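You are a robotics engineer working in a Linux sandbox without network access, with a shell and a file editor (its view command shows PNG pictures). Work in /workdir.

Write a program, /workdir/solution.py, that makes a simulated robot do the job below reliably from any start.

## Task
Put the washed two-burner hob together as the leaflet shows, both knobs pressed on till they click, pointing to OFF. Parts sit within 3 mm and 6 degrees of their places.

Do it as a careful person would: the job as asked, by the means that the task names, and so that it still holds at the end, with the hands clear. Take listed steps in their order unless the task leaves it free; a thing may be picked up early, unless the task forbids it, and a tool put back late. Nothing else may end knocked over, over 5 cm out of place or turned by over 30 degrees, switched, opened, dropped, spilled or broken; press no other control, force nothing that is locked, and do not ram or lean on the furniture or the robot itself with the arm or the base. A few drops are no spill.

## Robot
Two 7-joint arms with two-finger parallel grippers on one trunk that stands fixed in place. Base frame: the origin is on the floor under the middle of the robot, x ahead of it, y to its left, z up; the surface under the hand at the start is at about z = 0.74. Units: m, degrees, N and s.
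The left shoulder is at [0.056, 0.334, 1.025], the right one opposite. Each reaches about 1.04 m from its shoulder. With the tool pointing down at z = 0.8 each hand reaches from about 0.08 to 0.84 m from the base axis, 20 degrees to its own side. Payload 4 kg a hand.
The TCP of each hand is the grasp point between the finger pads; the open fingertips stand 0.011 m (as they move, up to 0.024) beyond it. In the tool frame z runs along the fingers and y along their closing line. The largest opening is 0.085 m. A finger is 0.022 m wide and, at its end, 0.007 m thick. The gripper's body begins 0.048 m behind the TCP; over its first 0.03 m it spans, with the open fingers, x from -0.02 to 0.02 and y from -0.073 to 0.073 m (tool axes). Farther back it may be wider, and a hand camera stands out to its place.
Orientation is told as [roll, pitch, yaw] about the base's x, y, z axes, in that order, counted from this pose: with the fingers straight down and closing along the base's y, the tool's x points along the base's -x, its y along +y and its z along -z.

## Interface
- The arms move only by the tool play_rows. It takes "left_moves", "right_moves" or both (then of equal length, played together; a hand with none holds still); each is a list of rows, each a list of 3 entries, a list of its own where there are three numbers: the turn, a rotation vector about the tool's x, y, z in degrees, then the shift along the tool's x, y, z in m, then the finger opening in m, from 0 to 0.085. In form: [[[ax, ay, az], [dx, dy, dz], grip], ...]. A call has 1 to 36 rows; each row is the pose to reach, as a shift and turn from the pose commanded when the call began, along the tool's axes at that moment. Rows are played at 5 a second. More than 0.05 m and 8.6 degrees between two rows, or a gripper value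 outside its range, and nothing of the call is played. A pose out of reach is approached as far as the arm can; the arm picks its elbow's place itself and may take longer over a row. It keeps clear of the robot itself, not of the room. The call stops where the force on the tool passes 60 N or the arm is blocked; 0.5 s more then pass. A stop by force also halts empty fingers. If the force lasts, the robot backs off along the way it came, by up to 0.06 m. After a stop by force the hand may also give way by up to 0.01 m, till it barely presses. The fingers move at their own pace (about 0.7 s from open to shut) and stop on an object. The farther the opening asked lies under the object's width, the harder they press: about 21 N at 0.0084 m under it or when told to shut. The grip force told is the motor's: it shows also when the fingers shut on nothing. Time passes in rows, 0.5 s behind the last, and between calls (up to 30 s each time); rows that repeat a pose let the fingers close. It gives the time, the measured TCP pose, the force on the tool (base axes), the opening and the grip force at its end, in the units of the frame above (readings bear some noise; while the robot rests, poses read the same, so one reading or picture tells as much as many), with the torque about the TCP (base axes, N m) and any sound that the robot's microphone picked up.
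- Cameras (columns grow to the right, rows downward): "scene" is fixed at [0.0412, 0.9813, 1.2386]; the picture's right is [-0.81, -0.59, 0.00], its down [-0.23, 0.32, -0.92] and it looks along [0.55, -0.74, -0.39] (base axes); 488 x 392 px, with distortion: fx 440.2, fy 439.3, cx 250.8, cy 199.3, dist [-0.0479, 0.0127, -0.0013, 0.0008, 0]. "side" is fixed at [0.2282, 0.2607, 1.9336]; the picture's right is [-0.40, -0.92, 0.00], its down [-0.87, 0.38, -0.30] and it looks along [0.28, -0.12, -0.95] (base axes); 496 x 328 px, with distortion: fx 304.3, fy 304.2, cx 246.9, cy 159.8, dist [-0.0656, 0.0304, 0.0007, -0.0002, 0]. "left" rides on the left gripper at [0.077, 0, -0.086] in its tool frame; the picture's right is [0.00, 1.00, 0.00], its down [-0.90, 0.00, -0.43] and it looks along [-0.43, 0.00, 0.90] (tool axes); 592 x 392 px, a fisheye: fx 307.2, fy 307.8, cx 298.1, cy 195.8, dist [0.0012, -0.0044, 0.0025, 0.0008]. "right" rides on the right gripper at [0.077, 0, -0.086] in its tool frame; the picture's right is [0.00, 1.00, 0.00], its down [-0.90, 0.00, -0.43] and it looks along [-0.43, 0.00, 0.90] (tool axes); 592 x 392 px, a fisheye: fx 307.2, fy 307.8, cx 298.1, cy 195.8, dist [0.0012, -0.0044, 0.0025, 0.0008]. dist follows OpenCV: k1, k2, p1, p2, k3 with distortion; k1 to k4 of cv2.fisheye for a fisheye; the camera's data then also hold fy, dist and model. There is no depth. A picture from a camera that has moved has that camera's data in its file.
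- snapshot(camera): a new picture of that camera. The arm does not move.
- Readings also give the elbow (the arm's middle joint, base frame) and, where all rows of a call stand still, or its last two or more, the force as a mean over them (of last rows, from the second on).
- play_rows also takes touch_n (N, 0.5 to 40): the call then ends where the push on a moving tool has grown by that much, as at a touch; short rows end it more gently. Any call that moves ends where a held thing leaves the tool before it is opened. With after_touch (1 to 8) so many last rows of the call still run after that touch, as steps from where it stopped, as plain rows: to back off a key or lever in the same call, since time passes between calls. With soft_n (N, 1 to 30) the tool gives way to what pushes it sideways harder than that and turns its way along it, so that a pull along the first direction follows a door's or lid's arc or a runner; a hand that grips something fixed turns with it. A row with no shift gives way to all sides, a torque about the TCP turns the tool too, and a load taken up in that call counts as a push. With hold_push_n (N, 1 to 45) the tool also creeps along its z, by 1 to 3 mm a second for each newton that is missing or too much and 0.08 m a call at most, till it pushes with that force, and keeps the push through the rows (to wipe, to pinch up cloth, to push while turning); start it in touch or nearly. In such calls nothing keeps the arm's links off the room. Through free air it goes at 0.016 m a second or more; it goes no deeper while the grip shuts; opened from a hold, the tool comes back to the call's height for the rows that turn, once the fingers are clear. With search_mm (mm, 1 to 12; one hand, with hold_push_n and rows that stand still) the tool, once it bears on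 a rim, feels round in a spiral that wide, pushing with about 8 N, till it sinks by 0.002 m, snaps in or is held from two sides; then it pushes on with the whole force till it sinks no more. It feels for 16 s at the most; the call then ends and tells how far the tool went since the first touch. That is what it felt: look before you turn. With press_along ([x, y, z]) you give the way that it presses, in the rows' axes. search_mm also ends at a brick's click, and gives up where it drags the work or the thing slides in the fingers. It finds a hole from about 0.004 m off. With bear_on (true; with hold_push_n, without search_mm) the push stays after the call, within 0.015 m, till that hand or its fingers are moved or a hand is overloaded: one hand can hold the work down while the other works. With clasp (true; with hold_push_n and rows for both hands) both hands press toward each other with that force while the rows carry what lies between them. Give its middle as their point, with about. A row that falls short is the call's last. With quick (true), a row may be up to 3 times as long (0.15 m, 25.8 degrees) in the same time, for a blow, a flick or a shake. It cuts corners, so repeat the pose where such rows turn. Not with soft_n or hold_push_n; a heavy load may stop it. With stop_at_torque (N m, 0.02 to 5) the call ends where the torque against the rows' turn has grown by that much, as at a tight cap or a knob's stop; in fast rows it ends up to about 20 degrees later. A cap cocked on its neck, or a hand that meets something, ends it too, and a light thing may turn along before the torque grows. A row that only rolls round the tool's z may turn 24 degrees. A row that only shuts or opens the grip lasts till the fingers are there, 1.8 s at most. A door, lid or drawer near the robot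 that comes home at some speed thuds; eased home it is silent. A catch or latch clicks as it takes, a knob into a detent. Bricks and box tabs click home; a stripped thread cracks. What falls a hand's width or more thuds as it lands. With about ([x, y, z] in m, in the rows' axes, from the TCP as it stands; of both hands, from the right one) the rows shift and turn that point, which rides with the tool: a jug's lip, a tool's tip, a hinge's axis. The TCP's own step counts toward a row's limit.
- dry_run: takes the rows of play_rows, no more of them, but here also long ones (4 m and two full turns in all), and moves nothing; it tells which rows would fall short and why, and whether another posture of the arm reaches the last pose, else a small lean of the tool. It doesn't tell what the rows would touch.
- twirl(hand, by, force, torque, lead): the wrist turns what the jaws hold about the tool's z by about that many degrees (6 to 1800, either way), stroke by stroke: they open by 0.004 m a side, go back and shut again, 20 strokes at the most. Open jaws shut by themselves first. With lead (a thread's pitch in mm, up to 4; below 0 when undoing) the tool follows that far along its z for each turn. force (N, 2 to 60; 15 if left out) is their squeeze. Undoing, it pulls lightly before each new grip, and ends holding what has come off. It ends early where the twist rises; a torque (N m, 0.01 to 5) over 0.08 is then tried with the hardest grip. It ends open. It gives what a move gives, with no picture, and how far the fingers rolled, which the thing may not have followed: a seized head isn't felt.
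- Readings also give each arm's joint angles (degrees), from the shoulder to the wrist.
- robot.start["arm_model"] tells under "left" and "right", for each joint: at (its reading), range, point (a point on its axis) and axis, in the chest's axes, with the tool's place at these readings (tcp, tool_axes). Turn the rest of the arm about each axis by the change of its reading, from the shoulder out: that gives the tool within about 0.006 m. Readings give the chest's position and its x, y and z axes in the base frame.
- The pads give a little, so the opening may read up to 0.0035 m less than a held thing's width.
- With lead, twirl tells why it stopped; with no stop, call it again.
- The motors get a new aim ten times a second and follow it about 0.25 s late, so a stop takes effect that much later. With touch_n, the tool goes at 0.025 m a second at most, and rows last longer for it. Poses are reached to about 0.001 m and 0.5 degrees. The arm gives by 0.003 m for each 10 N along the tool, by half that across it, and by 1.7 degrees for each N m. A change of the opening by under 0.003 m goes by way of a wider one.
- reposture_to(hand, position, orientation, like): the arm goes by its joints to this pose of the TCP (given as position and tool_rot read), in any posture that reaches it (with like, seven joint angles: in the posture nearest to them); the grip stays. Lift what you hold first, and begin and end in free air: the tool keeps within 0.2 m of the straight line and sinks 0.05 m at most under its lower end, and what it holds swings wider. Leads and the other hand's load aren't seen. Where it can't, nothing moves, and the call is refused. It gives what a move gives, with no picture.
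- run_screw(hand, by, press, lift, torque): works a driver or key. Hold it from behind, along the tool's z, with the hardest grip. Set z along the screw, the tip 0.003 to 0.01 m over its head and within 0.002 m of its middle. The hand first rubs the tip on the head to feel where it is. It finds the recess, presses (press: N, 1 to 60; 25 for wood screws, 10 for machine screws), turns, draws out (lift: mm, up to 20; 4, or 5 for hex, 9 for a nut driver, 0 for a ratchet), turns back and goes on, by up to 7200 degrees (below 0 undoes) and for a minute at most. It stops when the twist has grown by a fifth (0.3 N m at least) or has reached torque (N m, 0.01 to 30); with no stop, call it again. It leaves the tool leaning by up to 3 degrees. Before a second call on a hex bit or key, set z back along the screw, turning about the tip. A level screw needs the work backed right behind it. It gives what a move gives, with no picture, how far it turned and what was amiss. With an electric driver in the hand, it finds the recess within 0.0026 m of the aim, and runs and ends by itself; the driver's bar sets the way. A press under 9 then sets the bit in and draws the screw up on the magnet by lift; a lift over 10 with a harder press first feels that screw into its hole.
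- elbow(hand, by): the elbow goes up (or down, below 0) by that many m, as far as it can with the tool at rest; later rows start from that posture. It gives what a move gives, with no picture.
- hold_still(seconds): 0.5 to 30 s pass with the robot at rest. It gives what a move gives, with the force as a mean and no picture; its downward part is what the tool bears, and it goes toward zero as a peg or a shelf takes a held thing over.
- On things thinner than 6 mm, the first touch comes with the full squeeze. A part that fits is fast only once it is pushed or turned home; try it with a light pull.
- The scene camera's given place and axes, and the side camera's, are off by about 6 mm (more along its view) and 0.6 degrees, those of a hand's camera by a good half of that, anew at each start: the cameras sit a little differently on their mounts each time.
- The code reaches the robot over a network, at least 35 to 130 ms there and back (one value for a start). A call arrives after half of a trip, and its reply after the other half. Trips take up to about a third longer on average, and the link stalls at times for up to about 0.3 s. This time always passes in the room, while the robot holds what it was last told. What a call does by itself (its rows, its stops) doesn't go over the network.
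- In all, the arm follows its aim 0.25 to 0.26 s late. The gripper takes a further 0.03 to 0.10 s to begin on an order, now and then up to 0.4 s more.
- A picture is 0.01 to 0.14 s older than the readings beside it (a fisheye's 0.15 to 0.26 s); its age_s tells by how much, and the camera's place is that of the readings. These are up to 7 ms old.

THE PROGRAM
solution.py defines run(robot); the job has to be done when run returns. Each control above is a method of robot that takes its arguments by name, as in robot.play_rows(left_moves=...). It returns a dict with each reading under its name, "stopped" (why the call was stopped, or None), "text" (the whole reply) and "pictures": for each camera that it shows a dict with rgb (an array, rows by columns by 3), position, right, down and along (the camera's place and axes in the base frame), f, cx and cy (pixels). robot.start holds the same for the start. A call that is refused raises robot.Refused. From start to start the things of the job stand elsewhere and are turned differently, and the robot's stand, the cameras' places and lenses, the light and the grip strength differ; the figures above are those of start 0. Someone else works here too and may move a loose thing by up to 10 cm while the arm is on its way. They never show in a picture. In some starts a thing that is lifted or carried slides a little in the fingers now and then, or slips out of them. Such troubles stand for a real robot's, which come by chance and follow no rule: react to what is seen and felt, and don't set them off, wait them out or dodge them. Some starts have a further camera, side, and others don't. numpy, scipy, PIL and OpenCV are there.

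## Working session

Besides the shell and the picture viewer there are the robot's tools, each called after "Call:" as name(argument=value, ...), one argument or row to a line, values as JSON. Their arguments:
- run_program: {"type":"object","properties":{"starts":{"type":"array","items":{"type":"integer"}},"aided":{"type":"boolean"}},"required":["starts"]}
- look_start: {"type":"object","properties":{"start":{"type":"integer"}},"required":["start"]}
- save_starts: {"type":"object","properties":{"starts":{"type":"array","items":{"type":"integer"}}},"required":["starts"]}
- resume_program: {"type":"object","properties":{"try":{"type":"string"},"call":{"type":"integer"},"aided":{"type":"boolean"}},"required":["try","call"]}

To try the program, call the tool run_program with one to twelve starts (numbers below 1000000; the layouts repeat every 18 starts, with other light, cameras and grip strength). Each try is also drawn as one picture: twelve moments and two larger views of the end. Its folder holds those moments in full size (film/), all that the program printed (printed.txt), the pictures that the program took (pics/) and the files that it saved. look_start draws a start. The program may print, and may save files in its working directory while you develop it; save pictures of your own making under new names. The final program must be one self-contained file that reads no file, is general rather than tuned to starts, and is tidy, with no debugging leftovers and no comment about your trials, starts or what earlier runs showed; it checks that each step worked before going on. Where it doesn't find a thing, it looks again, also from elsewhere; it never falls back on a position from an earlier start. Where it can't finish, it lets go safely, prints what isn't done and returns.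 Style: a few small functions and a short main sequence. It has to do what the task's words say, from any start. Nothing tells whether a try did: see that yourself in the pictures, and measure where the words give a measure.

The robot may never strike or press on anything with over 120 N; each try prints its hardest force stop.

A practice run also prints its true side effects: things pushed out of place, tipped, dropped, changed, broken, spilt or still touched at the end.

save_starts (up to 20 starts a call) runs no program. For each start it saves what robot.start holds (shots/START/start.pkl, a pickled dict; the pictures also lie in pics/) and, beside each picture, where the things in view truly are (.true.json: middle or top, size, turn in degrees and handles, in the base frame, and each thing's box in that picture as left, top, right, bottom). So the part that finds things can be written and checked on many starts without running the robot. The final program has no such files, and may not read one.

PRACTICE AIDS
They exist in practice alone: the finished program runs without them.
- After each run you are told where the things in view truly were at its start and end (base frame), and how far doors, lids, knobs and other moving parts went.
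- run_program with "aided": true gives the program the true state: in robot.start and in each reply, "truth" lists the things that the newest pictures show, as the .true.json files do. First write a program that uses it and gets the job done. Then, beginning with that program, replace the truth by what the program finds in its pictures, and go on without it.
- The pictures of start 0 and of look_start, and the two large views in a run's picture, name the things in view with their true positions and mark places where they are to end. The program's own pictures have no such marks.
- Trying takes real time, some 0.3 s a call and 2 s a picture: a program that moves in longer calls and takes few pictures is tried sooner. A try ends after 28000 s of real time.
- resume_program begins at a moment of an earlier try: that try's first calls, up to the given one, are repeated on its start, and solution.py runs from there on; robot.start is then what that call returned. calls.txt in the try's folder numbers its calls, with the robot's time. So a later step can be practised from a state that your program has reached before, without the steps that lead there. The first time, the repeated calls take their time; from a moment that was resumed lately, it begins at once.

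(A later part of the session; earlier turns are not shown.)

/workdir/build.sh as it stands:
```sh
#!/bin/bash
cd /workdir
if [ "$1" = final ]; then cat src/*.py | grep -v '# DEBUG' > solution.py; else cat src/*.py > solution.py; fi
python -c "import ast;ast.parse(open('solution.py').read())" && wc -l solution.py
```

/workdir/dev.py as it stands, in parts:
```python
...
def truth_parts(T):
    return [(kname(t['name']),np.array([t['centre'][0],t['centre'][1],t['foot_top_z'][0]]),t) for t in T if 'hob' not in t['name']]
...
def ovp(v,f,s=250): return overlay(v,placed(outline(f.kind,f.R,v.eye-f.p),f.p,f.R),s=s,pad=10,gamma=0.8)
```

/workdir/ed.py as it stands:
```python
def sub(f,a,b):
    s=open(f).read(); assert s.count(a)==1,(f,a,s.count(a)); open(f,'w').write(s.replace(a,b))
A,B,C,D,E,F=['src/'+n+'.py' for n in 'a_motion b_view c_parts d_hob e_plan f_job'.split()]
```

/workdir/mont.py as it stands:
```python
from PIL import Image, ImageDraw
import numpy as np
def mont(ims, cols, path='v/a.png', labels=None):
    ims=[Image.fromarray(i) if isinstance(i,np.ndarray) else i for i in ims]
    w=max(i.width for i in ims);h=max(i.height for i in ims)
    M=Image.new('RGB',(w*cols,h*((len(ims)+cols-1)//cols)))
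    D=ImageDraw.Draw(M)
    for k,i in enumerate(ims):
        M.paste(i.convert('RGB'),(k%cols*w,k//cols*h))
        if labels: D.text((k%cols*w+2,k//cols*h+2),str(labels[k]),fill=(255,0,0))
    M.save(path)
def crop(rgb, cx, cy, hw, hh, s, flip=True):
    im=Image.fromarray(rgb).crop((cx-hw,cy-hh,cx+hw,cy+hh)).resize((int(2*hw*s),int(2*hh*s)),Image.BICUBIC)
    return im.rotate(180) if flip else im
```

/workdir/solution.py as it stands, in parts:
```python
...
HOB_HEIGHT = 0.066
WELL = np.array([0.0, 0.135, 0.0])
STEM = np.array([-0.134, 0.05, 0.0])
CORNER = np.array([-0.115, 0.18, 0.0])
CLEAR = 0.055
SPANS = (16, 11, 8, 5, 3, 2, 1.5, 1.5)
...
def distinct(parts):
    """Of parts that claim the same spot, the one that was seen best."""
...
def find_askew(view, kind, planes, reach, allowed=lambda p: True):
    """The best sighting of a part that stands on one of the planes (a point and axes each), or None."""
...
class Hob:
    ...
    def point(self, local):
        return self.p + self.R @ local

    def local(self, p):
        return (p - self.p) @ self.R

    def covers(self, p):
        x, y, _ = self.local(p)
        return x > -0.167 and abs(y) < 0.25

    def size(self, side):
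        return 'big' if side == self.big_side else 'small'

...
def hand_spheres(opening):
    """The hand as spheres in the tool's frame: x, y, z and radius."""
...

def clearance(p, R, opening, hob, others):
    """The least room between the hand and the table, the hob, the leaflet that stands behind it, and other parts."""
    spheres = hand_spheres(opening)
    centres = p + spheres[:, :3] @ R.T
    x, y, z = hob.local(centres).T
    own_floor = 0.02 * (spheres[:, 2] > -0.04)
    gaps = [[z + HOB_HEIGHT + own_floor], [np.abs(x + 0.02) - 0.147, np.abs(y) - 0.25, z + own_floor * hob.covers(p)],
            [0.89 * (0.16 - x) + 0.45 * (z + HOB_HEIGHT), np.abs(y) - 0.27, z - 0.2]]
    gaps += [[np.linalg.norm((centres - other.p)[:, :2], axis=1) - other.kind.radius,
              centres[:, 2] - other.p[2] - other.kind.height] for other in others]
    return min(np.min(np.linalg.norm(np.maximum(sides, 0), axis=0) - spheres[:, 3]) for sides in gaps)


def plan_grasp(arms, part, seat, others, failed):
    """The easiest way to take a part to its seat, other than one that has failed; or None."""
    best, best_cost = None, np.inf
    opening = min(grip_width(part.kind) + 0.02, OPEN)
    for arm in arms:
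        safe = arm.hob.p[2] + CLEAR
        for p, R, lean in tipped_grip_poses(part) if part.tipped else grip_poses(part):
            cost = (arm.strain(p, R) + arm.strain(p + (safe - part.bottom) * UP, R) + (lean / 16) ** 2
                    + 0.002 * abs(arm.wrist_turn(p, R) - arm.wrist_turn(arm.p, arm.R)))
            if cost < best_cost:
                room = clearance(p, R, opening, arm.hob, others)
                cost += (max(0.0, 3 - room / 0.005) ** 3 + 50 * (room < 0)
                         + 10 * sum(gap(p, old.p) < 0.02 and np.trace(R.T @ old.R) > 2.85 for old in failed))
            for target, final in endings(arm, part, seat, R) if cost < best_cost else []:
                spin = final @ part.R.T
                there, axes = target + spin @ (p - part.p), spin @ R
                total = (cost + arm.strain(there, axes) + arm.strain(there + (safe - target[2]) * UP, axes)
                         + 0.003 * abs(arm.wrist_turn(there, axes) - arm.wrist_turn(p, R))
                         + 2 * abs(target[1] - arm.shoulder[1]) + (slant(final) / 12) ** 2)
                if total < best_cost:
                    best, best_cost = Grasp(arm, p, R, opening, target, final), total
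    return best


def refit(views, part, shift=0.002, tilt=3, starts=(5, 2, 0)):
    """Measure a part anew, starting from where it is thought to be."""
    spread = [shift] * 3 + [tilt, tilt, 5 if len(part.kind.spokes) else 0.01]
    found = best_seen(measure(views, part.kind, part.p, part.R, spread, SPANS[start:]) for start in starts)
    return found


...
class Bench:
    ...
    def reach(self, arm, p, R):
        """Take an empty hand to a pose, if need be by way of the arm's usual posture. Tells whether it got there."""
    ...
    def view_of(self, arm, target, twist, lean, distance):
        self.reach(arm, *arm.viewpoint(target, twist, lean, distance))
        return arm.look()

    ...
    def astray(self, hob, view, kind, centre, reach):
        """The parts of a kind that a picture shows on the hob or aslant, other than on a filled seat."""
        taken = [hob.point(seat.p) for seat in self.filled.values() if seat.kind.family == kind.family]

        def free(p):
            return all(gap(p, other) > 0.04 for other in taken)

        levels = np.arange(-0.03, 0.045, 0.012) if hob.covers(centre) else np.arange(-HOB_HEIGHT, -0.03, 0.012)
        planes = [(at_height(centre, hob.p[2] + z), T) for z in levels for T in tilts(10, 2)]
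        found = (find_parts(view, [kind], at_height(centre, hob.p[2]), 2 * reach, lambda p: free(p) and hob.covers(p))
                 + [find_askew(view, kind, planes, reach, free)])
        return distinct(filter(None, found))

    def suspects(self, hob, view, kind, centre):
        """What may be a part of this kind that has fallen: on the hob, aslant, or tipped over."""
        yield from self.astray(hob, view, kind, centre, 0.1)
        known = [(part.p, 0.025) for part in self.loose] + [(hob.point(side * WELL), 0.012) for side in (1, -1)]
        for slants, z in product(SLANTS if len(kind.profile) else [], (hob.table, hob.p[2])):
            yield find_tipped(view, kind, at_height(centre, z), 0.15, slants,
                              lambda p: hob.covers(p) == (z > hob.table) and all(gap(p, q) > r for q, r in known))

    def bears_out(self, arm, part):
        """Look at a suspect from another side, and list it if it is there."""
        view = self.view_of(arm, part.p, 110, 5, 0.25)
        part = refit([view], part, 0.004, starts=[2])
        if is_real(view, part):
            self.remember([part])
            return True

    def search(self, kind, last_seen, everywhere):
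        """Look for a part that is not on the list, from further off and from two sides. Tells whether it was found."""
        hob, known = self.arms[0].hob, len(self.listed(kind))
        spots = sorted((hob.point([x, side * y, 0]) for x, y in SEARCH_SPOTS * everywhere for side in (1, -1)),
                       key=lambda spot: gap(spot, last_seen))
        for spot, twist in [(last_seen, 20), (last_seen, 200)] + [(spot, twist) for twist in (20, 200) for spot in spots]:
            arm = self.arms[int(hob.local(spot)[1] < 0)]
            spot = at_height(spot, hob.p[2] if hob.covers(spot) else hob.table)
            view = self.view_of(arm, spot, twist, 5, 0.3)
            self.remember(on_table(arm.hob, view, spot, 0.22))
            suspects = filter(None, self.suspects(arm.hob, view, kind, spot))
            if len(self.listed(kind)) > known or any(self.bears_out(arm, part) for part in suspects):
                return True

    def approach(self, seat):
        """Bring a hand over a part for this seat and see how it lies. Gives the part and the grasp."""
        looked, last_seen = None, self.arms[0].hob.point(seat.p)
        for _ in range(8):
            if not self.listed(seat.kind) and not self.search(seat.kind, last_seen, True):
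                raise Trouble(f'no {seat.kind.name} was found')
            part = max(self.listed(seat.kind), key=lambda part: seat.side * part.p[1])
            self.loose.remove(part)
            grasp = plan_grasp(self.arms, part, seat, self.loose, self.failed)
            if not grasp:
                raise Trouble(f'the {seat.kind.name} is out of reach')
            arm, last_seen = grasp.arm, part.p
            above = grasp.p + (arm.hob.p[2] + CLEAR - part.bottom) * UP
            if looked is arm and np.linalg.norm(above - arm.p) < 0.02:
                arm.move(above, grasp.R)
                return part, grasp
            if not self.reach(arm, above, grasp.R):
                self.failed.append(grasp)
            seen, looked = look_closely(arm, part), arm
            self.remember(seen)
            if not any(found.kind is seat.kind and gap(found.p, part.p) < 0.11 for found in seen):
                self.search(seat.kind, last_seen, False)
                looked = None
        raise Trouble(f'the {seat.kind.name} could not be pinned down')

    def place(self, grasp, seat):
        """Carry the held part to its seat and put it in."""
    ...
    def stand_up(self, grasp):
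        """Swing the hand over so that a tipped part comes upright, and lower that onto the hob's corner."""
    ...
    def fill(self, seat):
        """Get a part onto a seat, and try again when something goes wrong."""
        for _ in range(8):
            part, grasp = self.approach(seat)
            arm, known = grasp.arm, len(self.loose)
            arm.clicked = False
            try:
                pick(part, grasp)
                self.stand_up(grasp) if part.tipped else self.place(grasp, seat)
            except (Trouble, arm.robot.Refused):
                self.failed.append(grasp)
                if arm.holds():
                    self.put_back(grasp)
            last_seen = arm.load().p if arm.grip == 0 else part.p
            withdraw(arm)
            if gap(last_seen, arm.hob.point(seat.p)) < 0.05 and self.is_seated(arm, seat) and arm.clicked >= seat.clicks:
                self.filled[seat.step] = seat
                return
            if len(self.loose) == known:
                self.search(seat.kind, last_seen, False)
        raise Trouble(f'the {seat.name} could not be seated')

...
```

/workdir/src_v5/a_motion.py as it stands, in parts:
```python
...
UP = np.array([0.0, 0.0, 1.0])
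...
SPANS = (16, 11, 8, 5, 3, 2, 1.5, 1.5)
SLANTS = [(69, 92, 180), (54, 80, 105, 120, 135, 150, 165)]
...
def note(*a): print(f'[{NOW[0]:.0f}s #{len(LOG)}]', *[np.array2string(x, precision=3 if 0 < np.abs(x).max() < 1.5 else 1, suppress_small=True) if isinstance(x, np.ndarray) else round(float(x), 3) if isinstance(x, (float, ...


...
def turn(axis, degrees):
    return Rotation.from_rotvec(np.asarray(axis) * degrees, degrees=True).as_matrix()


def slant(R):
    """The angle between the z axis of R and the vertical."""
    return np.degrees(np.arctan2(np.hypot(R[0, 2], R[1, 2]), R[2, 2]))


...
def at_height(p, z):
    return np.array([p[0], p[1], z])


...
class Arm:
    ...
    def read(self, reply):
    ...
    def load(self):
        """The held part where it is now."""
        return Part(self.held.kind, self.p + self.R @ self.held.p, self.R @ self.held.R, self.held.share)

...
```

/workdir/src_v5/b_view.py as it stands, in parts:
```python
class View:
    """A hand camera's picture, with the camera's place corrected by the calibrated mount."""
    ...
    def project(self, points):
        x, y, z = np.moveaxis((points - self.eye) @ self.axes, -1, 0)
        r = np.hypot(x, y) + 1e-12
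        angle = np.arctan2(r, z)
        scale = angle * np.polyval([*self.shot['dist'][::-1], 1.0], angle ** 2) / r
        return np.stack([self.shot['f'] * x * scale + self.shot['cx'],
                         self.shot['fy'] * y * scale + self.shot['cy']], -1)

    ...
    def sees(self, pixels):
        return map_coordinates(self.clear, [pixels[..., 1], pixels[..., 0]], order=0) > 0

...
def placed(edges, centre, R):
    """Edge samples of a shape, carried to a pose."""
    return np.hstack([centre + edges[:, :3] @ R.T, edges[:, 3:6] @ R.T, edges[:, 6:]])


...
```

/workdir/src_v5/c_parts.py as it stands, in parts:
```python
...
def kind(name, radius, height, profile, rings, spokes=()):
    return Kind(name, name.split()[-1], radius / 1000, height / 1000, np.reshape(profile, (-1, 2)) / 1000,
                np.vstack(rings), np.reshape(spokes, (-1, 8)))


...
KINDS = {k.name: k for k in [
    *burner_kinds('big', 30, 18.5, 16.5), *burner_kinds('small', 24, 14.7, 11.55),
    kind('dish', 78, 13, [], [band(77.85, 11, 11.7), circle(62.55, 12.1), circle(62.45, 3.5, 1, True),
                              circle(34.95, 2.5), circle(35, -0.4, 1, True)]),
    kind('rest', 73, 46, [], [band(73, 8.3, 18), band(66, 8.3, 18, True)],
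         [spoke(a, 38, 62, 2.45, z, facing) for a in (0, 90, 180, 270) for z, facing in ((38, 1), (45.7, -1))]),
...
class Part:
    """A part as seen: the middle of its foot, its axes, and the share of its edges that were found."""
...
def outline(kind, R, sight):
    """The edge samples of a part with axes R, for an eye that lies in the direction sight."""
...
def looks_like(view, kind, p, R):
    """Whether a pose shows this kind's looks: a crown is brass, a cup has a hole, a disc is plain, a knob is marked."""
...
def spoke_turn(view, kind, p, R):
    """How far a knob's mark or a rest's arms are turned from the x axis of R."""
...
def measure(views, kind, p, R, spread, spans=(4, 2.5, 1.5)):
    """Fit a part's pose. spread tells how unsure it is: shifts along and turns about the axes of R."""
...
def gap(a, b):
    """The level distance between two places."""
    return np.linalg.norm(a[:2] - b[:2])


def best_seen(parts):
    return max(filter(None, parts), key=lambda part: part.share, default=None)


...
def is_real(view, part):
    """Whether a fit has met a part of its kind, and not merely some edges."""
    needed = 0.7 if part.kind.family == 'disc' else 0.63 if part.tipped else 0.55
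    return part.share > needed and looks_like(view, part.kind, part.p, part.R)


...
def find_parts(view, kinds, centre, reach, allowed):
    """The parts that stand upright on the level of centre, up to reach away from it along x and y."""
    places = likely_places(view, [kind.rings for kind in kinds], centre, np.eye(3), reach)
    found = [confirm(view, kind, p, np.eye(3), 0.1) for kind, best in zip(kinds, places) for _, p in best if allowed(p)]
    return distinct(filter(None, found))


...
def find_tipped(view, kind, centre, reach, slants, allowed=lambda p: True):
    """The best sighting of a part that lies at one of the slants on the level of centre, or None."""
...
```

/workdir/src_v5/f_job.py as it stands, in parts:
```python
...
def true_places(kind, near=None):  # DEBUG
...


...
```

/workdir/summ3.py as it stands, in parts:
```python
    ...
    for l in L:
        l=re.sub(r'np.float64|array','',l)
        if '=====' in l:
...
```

```bash
cd /workdir && grep -n -A14 "left the tool" runs/028_start8/notes.txt | sed 's/np.float64//g;s/array//g' | cut -c1-200 | head -50; grep "cal " runs/028_start8/notes.txt; cat runs/028_start8/calls.txt | head -3; grep -n -B3 -A12 "INJECT" runs/028_start12/notes.txt | sed 's/np.float64//g;s/array//g' | cut -c1-260 | tail -30
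```

```text
19:[198s #23] STOP stopped in row 10 (right hand): the held thing left the tool; the commanded pose is now the measured one
20-[198s #23] resync right [ 0.8 -1.5  2.5] [-0.23  -0.204 -0.034]
21:[198s #23] TROUBLE the right arm did not get to [ 0.691 -0.112  0.905]: stopped in row 10 (right hand): the held thing left the tool; the commanded pose is now the measured one [ 0.695 -0.112  0.90
22-[203s #24] check [ 1.3   -0.102 -0.276] [ 1.5  0.5 -0. ] 0.318 [([0.66, -0.089], [0.757, 0.834], 84.0, 71)]
23-[208s #25] check [ 2.  -0.2 -0.3] [ 1.296 -0.562 -0.   ] 0.318 [([0.66, -0.089], [0.757, 0.834], 84.0, 71)]
24-[217s #26] check [ 0.828 -0.33   0.956] [ 0.727 -0.028  0.   ] 0.277 [([0.66, -0.089], [0.757, 0.834], 84.0, 71)]
25-[217s #26] astray [] [([0.66, -0.089], [0.757, 0.834], 84.0, 71)]
26-[229s #27] search [ 0.696 -0.113  0.805] 20 [] [([0.66, -0.089], [0.757, 0.834], 84.0, 71)]
27-[229s #27] astray [] [([0.66, -0.089], [0.757, 0.834], 84.0, 71)]
28-[253s #28] suspect [ 0.835 -0.054  0.826] 82.139 0.76 [([0.66, -0.089], [0.757, 0.834], 84.0, 71)]
29-[253s #28]   again [ 0.837 -0.052  0.827] 77.812 0.345 False
30-[259s #29] search [ 0.696 -0.113  0.805] 200 [] [([0.66, -0.089], [0.757, 0.834], 84.0, 71)]
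31-[259s #29] astray [] [([0.66, -0.089], [0.757, 0.834], 84.0, 71)]
32-[275s #30] suspect [ 0.682 -0.1    0.81 ] 70.971 0.834 [([0.66, -0.089], [0.757, 0.834], 84.0, 71)]
33-[275s #30]   again [ 0.685 -0.104  0.805] 74.493 0.394 False
34-[284s #31] suspect [ 0.548 -0.248  0.761] 82.067 0.813 [([0.66, -0.089], [0.757, 0.834], 84.0, 71)]
35-[284s #31]   again [ 0.547 -0.249  0.758] 86.525 0.124 False
[59s #12] cal right [ 1.3  2.4  1.6 -0.5 -0.1 -0.1] [691.5  22.2 805.9] 0.018 1 0.936
[93s #16] cal left [ 0.9  1.1 -3.5 -0.1 -0.2  0.4] [691.5  23.6 804.6] 0.032 1 0.945
1 0.8 s play_rows
2 4.3 s reposture_to
3 5.1 s play_rows
77-[463s #48] near [ 0.364 -0.019 -0.448] 0.738
78-[466s #48] down False [-0.1 -0.2 -1.7] lean 0.011 twist 52.16 cost 0.376
79-[468s #48] grip 59.8 27.5
80:[470s #48] INJECT [0.494 0.002 0.885] [('big flame crown', [0.39, -0.037, 0.762], 0.736, 149)]
81-[475s #48] STOP stopped: the held thing left the tool; the commanded pose is now the measured one
82-[475s #48] resync left [-1.8  1.7  0.4] [ -0.1  -0.1 -18.2]
83-[475s #48] TROUBLE the left arm did not get to [0.64  0.156 0.885]: stopped: the held thing left the tool; the commanded pose is now the measured one [0.494 0.002 0.885]
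84-[490s #49] search [0.495 0.002 0.804] 20 [] [([0.39, -0.037], [0.736, 0.788], -96.0, 149)]
85-[490s #49] astray [] [([0.39, -0.037], [0.736, 0.788], -96.0, 149)]
86-[513s #50] search [0.495 0.002 0.804] 200 [] [([0.39, -0.037], [0.736, 0.788], -96.0, 149)]
87-[513s #50] astray [(([ 0.39472649, -0.02728471,  0.7612269 ]), 31, (0.6821192052980133))] [([0.39, -0.037], [0.736, 0.788], -96.0, 149)]
88-[525s #51] suspect [ 0.395 -0.027  0.761] 30.937 0.682 [([0.39, -0.037], [0.736, 0.788], -96.0, 149)]
89-[525s #51]   again [ 0.396 -0.026  0.756] 35.223 0.417 False
90-[545s #52] search [0.641 0.157 0.804] 20 [] [([0.39, -0.037], [0.736, 0.788], -96.0, 149)]
91-[545s #52] astray [] [([0.39, -0.037], [0.736, 0.788], -96.0, 149)]
92-[569s #53] search [0.641 0.157 0.804] 200 [] [([0.39, -0.037], [0.736, 0.788], -96.0, 149)]
```

```bash
cd /workdir && cat > t35.py <<'EOF'
exec(open('dev.py').read())
import re
from multiprocessing import Pool
def share_in(view, part):
    e=placed(outline(part.kind,part.R,view.eye-part.p),part.p,part.R)
    return measure([view],part.kind,part.p,part.R,[0.001]*3+[1,1,1],(2,1.5))
def joint(views, part, shift, tilt):
    spread=[shift]*3+[tilt,tilt,5 if len(part.kind.spokes) else 0.01]
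    def pose(x): return part.p + part.R @ x[:3], part.R @ turn(x[3:], 1.0)
    return best_seen(measure(views,part.kind,part.p,part.R,spread,SPANS[s:]) for s in (0,2))
def job(d):
    out=[]
    L=pickle.load(open(d+'/log.pkl','rb')); first=None
    N=open(d+'/notes.txt').read().splitlines()
    for k,l in enumerate(N):
        m=re.match(r'\[\d+s #(\d+)\]',l)
        if not m: continue
        i=int(m.group(1))-1
        if '] search' in l: first=i
        if '] suspect' in l and first is not None and 'guess' in L[i]:
            s=L[i]; kind=KINDS[s['part'][0]]; sus=Part(kind,*s['guess'],0)
            v0,v1=View(L[first],L[first]['mount']),View(s,s['mount'])
            T=[t for q in (s,L[first]) for n,p,t in truth_parts(q['truth'] or []) if n==kind.name and gap(p,sus.p+sus.R[:,2]*kind.height/2)<0.012]
            old=measure([v1],kind,sus.p,sus.R,[0.004]*3+[3,3,5 if len(kind.spokes) else .01],SPANS[2:])
            j=joint([v0,v1],sus,0.006,10); a,b=share_in(v0,j),share_in(v1,j)
            out.append(f"{d[5:]} #{i+1} {kind.name} true={T[0]['tilt'] if T else None} sus={slant(sus.R):.0f} old={slant(old.R):.0f}/{old.share:.2f}/{int(is_real(v1,old))} joint={slant(j.R):.0f}/{j.share:.2f} a={a.share:.2f}/{int(looks_like(v0,kind,a.p,a.R))} b={b.share:.2f}/{int(looks_like(v1,kind,b.p,b.R))}")
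    return out
with Pool(8) as P: R=sum(P.map(job,sorted(glob.glob('runs/02[678]_*'))),[])
open('t35.txt','w').write('\n'.join(R))
print('\n'.join(r for r in R if 'None' not in r))
F=[r for r in R if 'None' in r]
print(len(F)); print('\n'.join(sorted(F,key=lambda r:-float(r.split('b=')[1][:4]))[:16]))
EOF
nproc; OMP_NUM_THREADS=1 timeout 560 python t35.py
```

```text
2
027_start0 #54 knob true=90 sus=90 old=90/0.86/1 joint=90/0.81 a=0.82/1 b=0.87/1
027_start0 #58 knob true=0 sus=2 old=0/0.93/1 joint=0/0.92 a=0.96/1 b=0.91/1
027_start2 #21 big cup true=159 sus=160 old=159/0.75/1 joint=159/0.74 a=0.75/1 b=0.75/1
027_start2 #29 big cup true=67 sus=67 old=68/0.68/1 joint=66/0.72 a=0.61/1 b=0.85/1
027_start2 #33 big cup true=0 sus=0 old=1/0.86/1 joint=0/0.90 a=0.96/1 b=0.85/1
027_start2 #47 knob true=0 sus=0 old=1/0.92/1 joint=1/0.86 a=0.85/1 b=0.90/1
027_start2 #59 knob true=0 sus=0 old=1/0.93/1 joint=0/0.93 a=0.98/1 b=0.90/1
027_start2 #66 knob true=89 sus=95 old=91/0.80/1 joint=101/0.60 a=0.46/1 b=0.44/1
027_start2 #72 knob true=0 sus=151 old=149/0.37/0 joint=153/0.56 a=0.71/1 b=0.61/1
027_start2 #74 knob true=0 sus=156 old=162/0.53/0 joint=165/0.63 a=0.80/1 b=0.68/1
027_start2 #78 knob true=0 sus=153 old=149/0.45/0 joint=160/0.62 a=0.64/1 b=0.61/1
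027_start2 #80 knob true=0 sus=69 old=70/0.42/0 joint=71/0.48 a=0.54/1 b=0.40/0
027_start2 #81 knob true=0 sus=166 old=172/0.36/0 joint=161/0.60 a=0.69/1 b=0.61/1
027_start2 #95 knob true=0 sus=150 old=151/0.32/0 joint=160/0.60 a=0.75/1 b=0.55/1
027_start2 #102 knob true=0 sus=92 old=91/0.35/0 joint=95/0.54 a=0.48/1 b=0.43/1
027_start2 #107 knob true=0 sus=166 old=163/0.64/1 joint=159/0.58 a=0.79/1 b=0.45/1
027_start2 #111 knob true=0 sus=153 old=155/0.57/0 joint=162/0.60 a=0.70/1 b=0.56/1
027_start2 #113 knob true=0 sus=178 old=177/0.62/0 joint=164/0.74 a=0.80/1 b=0.70/1
027_start2 #116 knob true=0 sus=171 old=170/0.71/1 joint=168/0.69 a=0.65/1 b=0.81/1
027_start3 #41 knob true=90 sus=90 old=89/0.92/1 joint=89/0.80 a=0.89/1 b=0.89/1
027_start3 #45 knob true=0 sus=1 old=1/0.94/1 joint=1/0.94 a=0.92/1 b=0.95/1
027_start5 #31 big cup true=0 sus=0 old=0/0.88/1 joint=0/0.84 a=0.82/1 b=0.88/1
027_start5 #56 knob true=89 sus=89 old=90/0.79/1 joint=88/0.74 a=0.90/1 b=0.77/1
027_start5 #60 knob true=0 sus=0 old=1/0.92/1 joint=1/0.93 a=0.91/1 b=0.91/1
027_start6 #20 big cup true=0 sus=2 old=1/0.92/1 joint=1/0.91 a=0.91/1 b=0.92/1
027_start7 #26 big cup true=0 sus=3 old=0/0.91/1 joint=0/0.94 a=0.95/1 b=0.91/1
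027_start7 #49 knob true=0 sus=1 old=1/0.94/1 joint=0/0.93 a=0.93/1 b=0.90/1
028_start10 #63 big crown true=0 sus=3 old=0/0.67/1 joint=2/0.74 a=0.78/1 b=0.69/1
028_start10 #82 small disc true=180 sus=180 old=178/0.80/1 joint=178/0.74 a=0.76/1 b=0.80/1
028_start10 #87 small disc true=0 sus=1 old=4/0.85/1 joint=3/0.92 a=0.93/1 b=0.88/1
028_start12 #25 small cup true=71 sus=70 old=68/0.72/1 joint=70/0.68 a=0.83/1 b=0.65/1
028_start12 #29 small cup true=0 sus=1 old=1/0.84/1 joint=0/0.89 a=0.94/1 b=0.84/1
028_start12 #51 big crown true=149 sus=31 old=35/0.42/0 joint=34/0.55 a=0.63/1 b=0.55/1
028_start12 #74 big crown true=149 sus=24 old=27/0.45/0 joint=29/0.59 a=0.78/1 b=0.46/1
028_start13 #52 small crown true=180 sus=14 old=5/0.62/1 joint=8/0.74 a=0.75/1 b=0.73/1
028_start13 #56 small crown true=0 sus=18 old=17/0.46/0 joint=11/0.60 a=0.74/1 b=0.48/0
028_start13 #57 small crown true=0 sus=51 old=54/0.34/0 joint=53/0.53 a=0.80/0 b=0.28/0
028_start13 #59 small crown true=0 sus=19 old=24/0.36/0 joint=1/0.67 a=0.86/1 b=0.56/0
028_start13 #61 small crown true=0 sus=0 old=2/0.58/0 joint=2/0.62 a=0.74/1 b=0.59/0
028_start13 #63 small crown true=0 sus=0 old=2/0.64/0 joint=1/0.72 a=0.86/1 b=0.62/0
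028_start13 #65 small crown true=0 sus=0 old=2/0.57/0 joint=1/0.65 a=0.74/1 b=0.62/0
028_start13 #67 small crown true=0 sus=0 old=1/0.65/0 joint=0/0.70 a=0.91/1 b=0.50/0
028_start13 #68 small crown true=0 sus=52 old=54/0.28/0 joint=50/0.49 a=0.75/1 b=0.26/1
028_start13 #76 small crown true=0 sus=0 old=1/0.55/0 joint=0/0.67 a=0.82/1 b=0.54/0
028_start13 #85 small crown true=0 sus=0 old=1/0.65/0 joint=1/0.73 a=0.90/1 b=0.61/0
028_start13 #86 small crown true=0 sus=75 old=77/0.39/0 joint=79/0.43 a=0.67/1 b=0.34/0
028_start13 #87 small crown true=0 sus=151 old=147/0.29/0 joint=139/0.41 a=0.49/1 b=0.33/0
028_start13 #89 small crown true=0 sus=21 old=26/0.36/0 joint=22/0.45 a=0.62/1 b=0.26/0
028_start13 #90 small crown true=0 sus=53 old=60/0.39/0 joint=60/0.50 a=0.56/1 b=0.42/0
028_start13 #92 small crown true=0 sus=0 old=1/0.59/0 joint=1/0.66 a=0.84/1 b=0.59/0
028_start13 #98 small crown true=0 sus=0 old=0/0.59/0 joint=0/0.71 a=0.92/1 b=0.54/0
028_start14 #45 big crown true=0 sus=15 old=3/0.82/1 joint=2/0.75 a=0.70/1 b=0.84/1
028_start14 #59 small crown true=180 sus=6 old=1/0.65/1 joint=7/0.61 a=0.70/1 b=0.58/1
028_start14 #70 small crown true=180 sus=6 old=2/0.66/1 joint=7/0.61 a=0.71/1 b=0.55/1
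028_start14 #74 small crown true=0 sus=17 old=13/0.58/0 joint=1/0.76 a=0.92/1 b=0.60/0
028_start14 #76 small crown true=0 sus=21 old=20/0.45/0 joint=2/0.67 a=0.76/1 b=0.59/1
028_start14 #77 small crown true=0 sus=175 old=174/0.57/0 joint=171/0.52 a=0.63/1 b=0.43/0
028_start14 #80 small crown true=0 sus=0 old=0/0.66/0 joint=0/0.74 a=0.94/1 b=0.57/0
028_start14 #81 small crown true=0 sus=69 old=72/0.40/0 joint=73/0.51 a=0.77/1 b=0.39/0
028_start14 #82 small crown true=0 sus=54 old=57/0.36/0 joint=57/0.52 a=0.70/0 b=0.36/0
028_start14 #85 small crown true=0 sus=0 old=0/0.66/0 joint=1/0.79 a=0.95/1 b=0.57/0
028_start14 #86 small crown true=0 sus=55 old=54/0.44/0 joint=51/0.51 a=0.66/1 b=0.40/1
028_start14 #88 small crown true=0 sus=0 old=0/0.59/0 joint=0/0.71 a=0.88/1 b=0.59/1
028_start14 #92 small crown true=0 sus=0 old=1/0.65/0 joint=0/0.75 a=0.88/1 b=0.60/0
028_start14 #99 small crown true=0 sus=0 old=1/0.65/0 joint=1/0.73 a=0.91/1 b=0.58/0
028_start14 #100 small crown true=0 sus=71 old=72/0.35/0 joint=72/0.49 a=0.82/1 b=0.36/0
028_start14 #101 small crown true=0 sus=54 old=59/0.28/0 joint=76/0.47 a=0.62/1 b=0.43/0
028_start14 #103 small crown true=0 sus=21 old=21/0.59/0 joint=16/0.62 a=0.86/1 b=0.57/0
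028_start14 #104 small crown true=0 sus=50 old=54/0.39/0 joint=55/0.53 a=0.60/1 b=0.48/1
028_start14 #110 small crown true=0 sus=0 old=0/0.68/0 joint=1/0.64 a=0.76/1 b=0.55/1
028_start8 #30 small cup true=71 sus=71 old=74/0.39/0 joint=71/0.52 a=0.80/1 b=0.39/1
028_start8 #36 small cup true=71 sus=68 old=76/0.39/0 joint=68/0.54 a=0.74/1 b=0.36/1
028_start8 #62 small cup true=71 sus=68 old=72/0.42/0 joint=68/0.53 a=0.74/1 b=0.37/1
028_start9 #53 small crown true=10 sus=14 old=11/0.69/1 joint=9/0.76 a=0.90/1 b=0.62/1
028_start9 #62 big disc true=0 sus=0 old=2/0.99/1 joint=2/0.98 a=0.99/1 b=0.99/1
210
027_start1 #187 big cup true=None sus=75 old=72/0.69/1 joint=72/0.51 a=0.55/1 b=0.71/1
027_start6 #45 small cup true=None sus=77 old=71/0.57/0 joint=71/0.54 a=0.46/1 b=0.69/1
027_start1 #158 big cup true=None sus=71 old=71/0.67/1 joint=71/0.48 a=0.33/1 b=0.67/1
027_start1 #170 big cup true=None sus=71 old=71/0.67/1 joint=71/0.45 a=0.54/1 b=0.67/1
027_start1 #36 big cup true=None sus=71 old=71/0.70/1 joint=71/0.49 a=0.38/1 b=0.64/1
027_start1 #139 big cup true=None sus=71 old=71/0.68/1 joint=71/0.46 a=0.55/1 b=0.64/1
027_start6 #29 small cup true=None sus=73 old=70/0.62/0 joint=70/0.52 a=0.53/1 b=0.64/1
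027_start1 #94 big cup true=None sus=74 old=78/0.61/0 joint=79/0.43 a=0.46/1 b=0.63/1
027_start1 #124 big cup true=None sus=72 old=71/0.63/0 joint=71/0.40 a=0.40/1 b=0.63/1
027_start1 #180 big cup true=None sus=71 old=65/0.55/0 joint=66/0.41 a=0.35/1 b=0.63/1
027_start6 #44 small cup true=None sus=75 old=71/0.58/0 joint=71/0.47 a=0.38/1 b=0.63/1
027_start1 #216 big cup true=None sus=74 old=73/0.57/0 joint=73/0.44 a=0.53/1 b=0.61/1
027_start1 #65 big cup true=None sus=74 old=79/0.62/0 joint=79/0.46 a=0.43/1 b=0.60/1
027_start1 #151 big cup true=None sus=74 old=79/0.59/0 joint=79/0.43 a=0.42/1 b=0.60/1
028_start8 #42 small cup true=None sus=75 old=76/0.60/0 joint=77/0.55 a=0.72/1 b=0.59/1
027_start1 #108 big cup true=None sus=74 old=79/0.62/0 joint=79/0.43 a=0.45/1 b=0.58/1
```

```bash
cd /workdir && grep None t35.txt | awk '{split($0,a,"joint="); split(a[2],b,"/"); print substr(b[2],1,4), $0}' | sort -r | head -8; sed 's/np.float64//g;s/array//g' runs/027_start2/notes.txt | awk -F'#' '{split($2,a,"]"); if (a[1]>=66 && a[1]<=75) print}' | cut -c1-200 | head -40; cat > t36.py <<'EOF'
exec(open('dev.py').read())
L=pickle.load(open('runs/027_start2/log.pkl','rb')); ims=[];labs=[]
for i in range(68,83):
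    s=L[i-1]; v=View(s,s['mount'])
    for n,p,t in truth_parts(s['truth']):
        if n=='knob' and abs(p[2]-0.806)<0.0015 and v.sees(v.project(p[None]))[0]:
            f=measure([v],KINDS['knob'],p,turn(UP,spoke_turn(v,KINDS['knob'],p,np.eye(3))),[.002,.002,.001,.1,.1,5])
            F=find_parts(v,[KINDS['knob']],p,0.1,lambda q:True)
            c=v.project(p).round().astype(int); h=int(12/np.linalg.norm(v.eye-p))
            if min(c)<h: continue
            ims.append(cv2.resize(s['rgb'][c[1]-h:c[1]+h,c[0]-h:c[0]+h],(200,200),interpolation=cv2.INTER_CUBIC)); labs.append(f'{i} {f.share:.2f} {looks_like(v,f.kind,f.p,f.R)} {sum(gap(q.p,p)<0.01 for q in F)}')
mont(ims,6,labels=labs); print(labs)
EOF
python t36.py
```

```text
0.60 027_start2 #87 knob true=None sus=65 old=75/0.64/1 joint=52/0.60 a=0.62/1 b=0.36/1
0.58 028_start13 #100 small crown true=None sus=52 old=57/0.49/0 joint=43/0.58 a=0.69/1 b=0.52/1
0.57 028_start13 #78 small crown true=None sus=6 old=7/0.34/0 joint=8/0.57 a=0.76/1 b=0.36/0
0.57 027_start2 #101 knob true=None sus=65 old=56/0.43/0 joint=64/0.57 a=0.73/1 b=0.39/1
0.57 027_start1 #190 big cup true=None sus=93 old=94/0.54/0 joint=93/0.57 a=0.58/1 b=0.53/1
0.56 028_start8 #85 small cup true=None sus=56 old=61/0.31/0 joint=56/0.56 a=0.67/1 b=0.32/1
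0.55 028_start8 #42 small cup true=None sus=75 old=76/0.60/0 joint=77/0.55 a=0.72/1 b=0.59/1
0.55 027_start2 #97 knob true=None sus=69 old=75/0.60/0 joint=63/0.55 a=0.66/1 b=0.34/1
[681s #66] suspect [0.462 0.086 0.757] 94.957 0.676 [([0.507, 0.123], [0.808, 0.83], -91.0, 0), ([0.454, 0.081], [0.733, 0.778], -61.0, 89)]
[681s #66]   again [0.463 0.088 0.76 ] 91.301 0.8 True
[695s #67] look left [0.463 0.088 0.76 ] [('knob', 0.85, 1, 89), ('small crown', 0.85, 98, 0), ('big crown', 0.81, 151, 0)]
[703s #68] near [ 0.3  0.3 -1.7] 0.778
[706s #68] down False [-0.503  1.255  0.133] lean 24.0 twist 33.877 cost 12.501
[708s #68] grip 38.6 24.3
[710s #68] INJECT [0.452 0.079 0.932] [('control knob', [0.507, 0.123, 0.819], 0.808, 0)]
[714s #68] STOP stopped: the held thing left the tool; the commanded pose is now the measured one
[714s #68] resync left [ 0.543 -1.103  0.   ] [-0.09  -0.101 -0.116]
[714s #68] TROUBLE the left arm did not get to [0.451 0.08  0.973]: stopped: the held thing left the tool; the commanded pose is now the measured one [0.452 0.079 0.932]
[723s #69] search [0.464 0.086 0.739] 20 [] [([0.507, 0.123], [0.808, 0.83], -91.0, 0), ([0.038, -0.575], [0.0, 0.022], -100.0, 0)]
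[723s #69] astray [] [([0.507, 0.123], [0.808, 0.83], -91.0, 0), ([0.038, -0.575], [0.0, 0.022], -100.0, 0)]
[735s #70] suspect [ 0.46  -0.05   0.758] 67.327 0.765 [([0.507, 0.123], [0.808, 0.83], -91.0, 0), ([0.038, -0.575], [0.0, 0.022], -100.0, 0)]
[735s #70]   again [ 0.46  -0.047  0.753] 74.281 0.548 False
[741s #71] suspect [0.463 0.042 0.755] 61.793 0.768 [([0.507, 0.123], [0.808, 0.83], -91.0, 0), ([0.038, -0.575], [0.0, 0.022], -100.0, 0)]
[741s #71]   again [0.464 0.041 0.76 ] 56.057 0.434 False
[747s #72] suspect [0.493 0.123 0.835] 151.112 0.607 [([0.507, 0.123], [0.808, 0.83], -91.0, 0), ([0.038, -0.575], [0.0, 0.022], -100.0, 0)]
[747s #72]   again [0.492 0.122 0.835] 149.376 0.37 False
[753s #73] search [0.464 0.086 0.739] 200 [] [([0.507, 0.123], [0.808, 0.83], -91.0, 0), ([0.038, -0.575], [0.0, 0.022], -100.0, 0)]
[753s #73] astray [] [([0.507, 0.123], [0.808, 0.83], -91.0, 0), ([0.038, -0.575], [0.0, 0.022], -100.0, 0)]
[769s #74] suspect [0.51  0.122 0.826] 156.214 0.825 [([0.507, 0.123], [0.808, 0.83], -91.0, 0), ([0.038, -0.575], [0.0, 0.022], -100.0, 0)]
[769s #74]   again [0.509 0.121 0.825] 162.469 0.533 False
[779s #75] search [0.508 0.023 0.805] 20 [] [([0.507, 0.123], [0.808, 0.83], -91.0, 0), ([0.038, -0.575], [0.0, 0.022], -100.0, 0)]
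[779s #75] astray [] [([0.507, 0.123], [0.808, 0.83], -91.0, 0), ([0.038, -0.575], [0.0, 0.022], -100.0, 0)]Traceback (most recent call last):
  File "/workdir/t36.py", line 12, in <module>
    mont(ims,6,labels=labs); print(labs)
    ~~~~^^^^^^^^^^^^^^^^^^^
  File "/workdir/mont.py", line 5, in mont
    w=max(i.width for i in ims);h=max(i.height for i in ims)
ValueError: max() iterable argument is empty
```

```bash
cd /workdir && cat > t36.py <<'EOF'
exec(open('dev.py').read())
L=pickle.load(open('runs/028_start12/log.pkl','rb')); ims=[];labs=[]; kind=KINDS['big crown']
for i in range(49,77):
    s=L[i-1]; v=View(s,s['mount'])
    T=truth_parts(s['truth'])
    for n,p,t in T:
        if n=='big crown' and v.sees(v.project(p[None]))[0] and np.linalg.norm(v.eye-p)<0.37:
            if not labs: print([(m,q) for m,q,_ in T if gap(q,p)<0.06])
            f=find_tipped(v,kind,at_height(p,0.74),0.03,SLANTS[1])
            g=find_tipped(v,kind,at_height(p,0.74),0.15,SLANTS[1])
            for h in (f,g): print(i,h and (h.p,round(slant(h.R)),round(h.share,2)),end=' ')
            print()
            if f: ims.append(ovp(v,f)); labs.append(str(i))
mont(ims,5,labels=labs)
EOF
python t36.py
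```

```text
[('big crown', array([ 0.39 , -0.037,  0.736])), ('knob', array([ 0.386, -0.013,  0.74 ]))]
49 (array([ 0.39 , -0.041,  0.771]), 149, np.float64(0.8)) 49 (array([ 0.39 , -0.041,  0.771]), 149, np.float64(0.8)) 
51 (array([ 0.39 , -0.041,  0.771]), 149, np.float64(0.86)) 51 (array([ 0.39 , -0.041,  0.771]), 149, np.float64(0.86)) 
60 (array([ 0.39 , -0.042,  0.771]), 151, np.float64(0.99)) 60 (array([ 0.39 , -0.042,  0.771]), 151, np.float64(0.99)) 
61 (array([ 0.397, -0.036,  0.758]), 59, np.float64(0.81)) 61 (array([ 0.397, -0.036,  0.758]), 59, np.float64(0.81)) 
66 (array([ 0.391, -0.042,  0.769]), 150, np.float64(0.69)) 66 (array([ 0.391, -0.042,  0.769]), 150, np.float64(0.69)) 
71 (array([ 0.39 , -0.041,  0.77 ]), 149, np.float64(0.85)) 71 (array([ 0.39 , -0.041,  0.77 ]), 149, np.float64(0.85)) 
72 (array([ 0.39 , -0.041,  0.771]), 149, np.float64(0.85)) 72 (array([ 0.39 , -0.041,  0.771]), 149, np.float64(0.85)) 
73 (array([ 0.39 , -0.041,  0.77 ]), 151, np.float64(0.93)) 73 (array([ 0.39 , -0.041,  0.77 ]), 151, np.float64(0.93)) 
74 (array([ 0.39 , -0.041,  0.77 ]), 149, np.float64(0.85)) 74 (array([ 0.39 , -0.041,  0.77 ]), 149, np.float64(0.85)) 
```

```bash
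cd /workdir && cat > e2.py <<'EOF'
exec(open('ed.py').read())
sub(A,"WELL = np.array([0.0, 0.135, 0.0])\n","WELL = np.array([0.0, 0.135, 0.0])\nWELL_RADIUS = 0.066\nWELL_DEPTH = 0.03\n")
sub(D,'''    def size(self, side):''','''    def bears(self, p, level):
        """Whether something can lie at this level (from the hob's top) there: on the table, the top or a well's floor."""
        x, y, _ = self.local(p)
        in_well = np.hypot(x, abs(y) - WELL[1]) < WELL_RADIUS
        return in_well if level == -WELL_DEPTH else self.covers(p) == (level == 0)

    def size(self, side):''')
sub(F,'''        found = (find_parts(view, [kind], at_height(centre, hob.p[2]), 2 * reach, lambda p: free(p) and hob.covers(p))
                 + [find_askew(view, kind, planes, reach, free)])
        note('astray', [(part.p, round(slant(part.R)), part.share) for part in found if part], true_places(kind))  # DEBUG
        return distinct(filter(None, found))
''','''        yield from find_parts(view, [kind], at_height(centre, hob.p[2]), 2 * reach, lambda p: free(p) and hob.covers(p))
        yield from filter(None, [find_askew(view, kind, planes, reach, free)])
''')
sub(F,'''        known = [(part.p, 0.025) for part in self.loose] + [(hob.point(side * WELL), 0.012) for side in (1, -1)]
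        for slants, z in product(SLANTS if len(kind.profile) else [], (hob.table, hob.p[2])):
            yield find_tipped(view, kind, at_height(centre, z), 0.15, slants,
                              lambda p: hob.covers(p) == (z > hob.table) and all(gap(p, q) > r for q, r in known))

    def bears_out(self, arm, part):
        """Look at a suspect from another side, and list it if it is there."""
        view = self.view_of(arm, part.p, 110, 5, 0.25)
        note('suspect', part.p, slant(part.R), part.share, true_places(part.kind))  # DEBUG
        part = refit([view], part, 0.004, starts=[2])
        note('  again', part.p, slant(part.R), part.share, is_real(view, part))  # DEBUG
        if is_real(view, part):
''','''        known = [hob.point(p) for p in (WELL, -WELL, *(seat.p for seat in self.filled.values()))]
        known += [part.p for part in self.loose]
        for slants, level in product(SLANTS if len(kind.profile) else [], (-HOB_HEIGHT, -WELL_DEPTH, 0)):
            yield find_tipped(view, kind, at_height(centre, hob.p[2] + level), 0.15, slants,
                              lambda p: hob.bears(p, level) and all(gap(p, other) > 0.018 for other in known))

    def bears_out(self, arm, view, part):
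        """Look at a suspect from a second side, and list it if it fits both pictures."""
        second = self.view_of(arm, part.p, 110, 5, 0.25)
        note('suspect', part.p, slant(part.R), part.share, true_places(part.kind))  # DEBUG
        part = refit([view, second], part, 0.006, 10, starts=(2, 0))
        note('  again', part.p, slant(part.R), part.share, is_real(view, part))  # DEBUG
        if is_real(view, part):
''')
sub(F,"self.bears_out(arm, part)","self.bears_out(arm, view, part)")
sub(F,'''            if not self.reach(arm, above, grasp.R):
                self.failed.append(grasp)
            seen, looked''','''            reached = self.reach(arm, above, grasp.R)
            seen, looked''')
sub(F,'''            if not any(found.kind is seat.kind and gap(found.p, part.p) < 0.11 for found in seen):
                self.search(seat.kind, last_seen, False)
                looked = None
''','''            lost = not any(found.kind is seat.kind and gap(found.p, part.p) < 0.11 for found in seen)
            if lost or not reached:
                self.failed.append(grasp)
            if lost:
                self.search(seat.kind, last_seen, False)
                looked = None
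''')
sub(F,"self.stand_up(grasp) if part.tipped else self.place(grasp, seat)","""if part.tipped:
                    self.stand_up(grasp)
                else:
                    self.place(grasp, seat)""")
sub(E,'''def clearance(p, R, opening, hob, others):
    """The least room between the hand and the table, the hob, the leaflet that stands behind it, and other parts."""
    spheres = hand_spheres(opening)
    centres = p + spheres[:, :3] @ R.T
    x, y, z = hob.local(centres).T
    own_floor = 0.02 * (spheres[:, 2] > -0.04)
    gaps = [[z + HOB_HEIGHT + own_floor], [np.abs(x + 0.02) - 0.147, np.abs(y) - 0.25, z + own_floor * hob.covers(p)],
            [0.89 * (0.16 - x) + 0.45 * (z + HOB_HEIGHT), np.abs(y) - 0.27, z - 0.2]]
''','''def clearance(p, R, opening, hob, part, others):
    """The least room that a hand at a part has from the table, the hob, the leaflet behind it, and other parts."""
    spheres = hand_spheres(opening)
    centres = p + spheres[:, :3] @ R.T
    x, y, z = hob.local(centres).T
    own_floor = 0.02 * (spheres[:, 2] > -0.04)
    on_top = part.bottom > hob.p[2] - WELL_DEPTH / 2
    gaps = [[z + HOB_HEIGHT + own_floor],
            [np.abs(x + 0.02) - 0.147, np.abs(y) - 0.25, z + own_floor * on_top,
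             WELL_RADIUS - np.hypot(x, np.abs(y) - WELL[1])],
            [0.89 * (0.16 - x) + 0.45 * (z + HOB_HEIGHT), np.abs(y) - 0.27, z - 0.2]]
''')
sub(E,"clearance(p, R, opening, arm.hob, others)","clearance(p, R, opening, arm.hob, part, others)")
EOF
python e2.py && ./build.sh && echo "STEPS = [('cup','right')]" >> solution.py && grep -n "" runs/028_start8/calls.txt | awk '$2>195 && $2<206'
```

```text
1220 solution.py
101:101 197.8 s play_rows
102:102 198.8 s play_rows
103:103 200.0 s play_rows
104:104 200.8 s play_rows
105:105 202.2 s play_rows
106:106 203.4 s hold_still
107:107 203.5 s snapshot
108:108 205.5 s play_rows
```

Call:
resume_program(
  try="028_start8",
  call=106,
  aided=true,
)

```text
start 8: the program ran to its end; ended at 813 s after 262 calls; force stops 0; side effects: none; picture: runs/030_start8/film.png
truly, at the start (base frame, m): big burner cup middle [0.466, 0.245, 0.758], turned -71.0 degrees; spill dish middle [0.653, 0.417, 0.746], turned -61.0 degrees; big flame crown middle [0.463, -0.141, 0.748], turned -7.0 degrees; big burner disc middle [0.441, 0.384, 0.747], turned -114.0 degrees; pot rest middle [0.888, 0.433, 0.763], turned -78.0 degrees; small burner cup middle [0.475, -0.224, 0.758], turned 67.0 degrees; spill dish middle [0.612, -0.362, 0.746], turned -80.0 degrees; small flame crown middle [0.448, 0.133, 0.748], turned 12.0 degrees; small burner disc middle [0.464, -0.358, 0.747], turned -152.0 degrees; pot rest middle [0.819, -0.366, 0.763], turned 79.0 degrees; control knob middle [0.484, 0.065, 0.751], turned -84.0 degrees; control knob middle [0.45, 0.001, 0.751], turned 26.0 degrees; two-burner hob middle [0.671, 0.023, 0.779], turned -90.0 degrees
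truly, at the end (base frame, m): big burner cup middle [0.691, 0.157, 0.794], turned -71.0 degrees; spill dish middle [0.653, 0.417, 0.746], turned -61.0 degrees; big flame crown middle [0.463, -0.141, 0.748], turned -7.0 degrees; big burner disc middle [0.441, 0.384, 0.747], turned -114.0 degrees; pot rest middle [0.888, 0.433, 0.763], turned -78.0 degrees; small burner cup middle [0.69, -0.112, 0.794], turned -63.0 degrees; spill dish middle [0.612, -0.362, 0.746], turned -80.0 degrees; small flame crown middle [0.448, 0.133, 0.748], turned 12.0 degrees; small burner disc middle [0.464, -0.358, 0.747], turned -152.0 degrees; pot rest middle [0.819, -0.366, 0.763], turned 79.0 degrees; control knob middle [0.484, 0.065, 0.751], turned -84.0 degrees; control knob middle [0.45, 0.001, 0.751], turned 26.0 degrees
```

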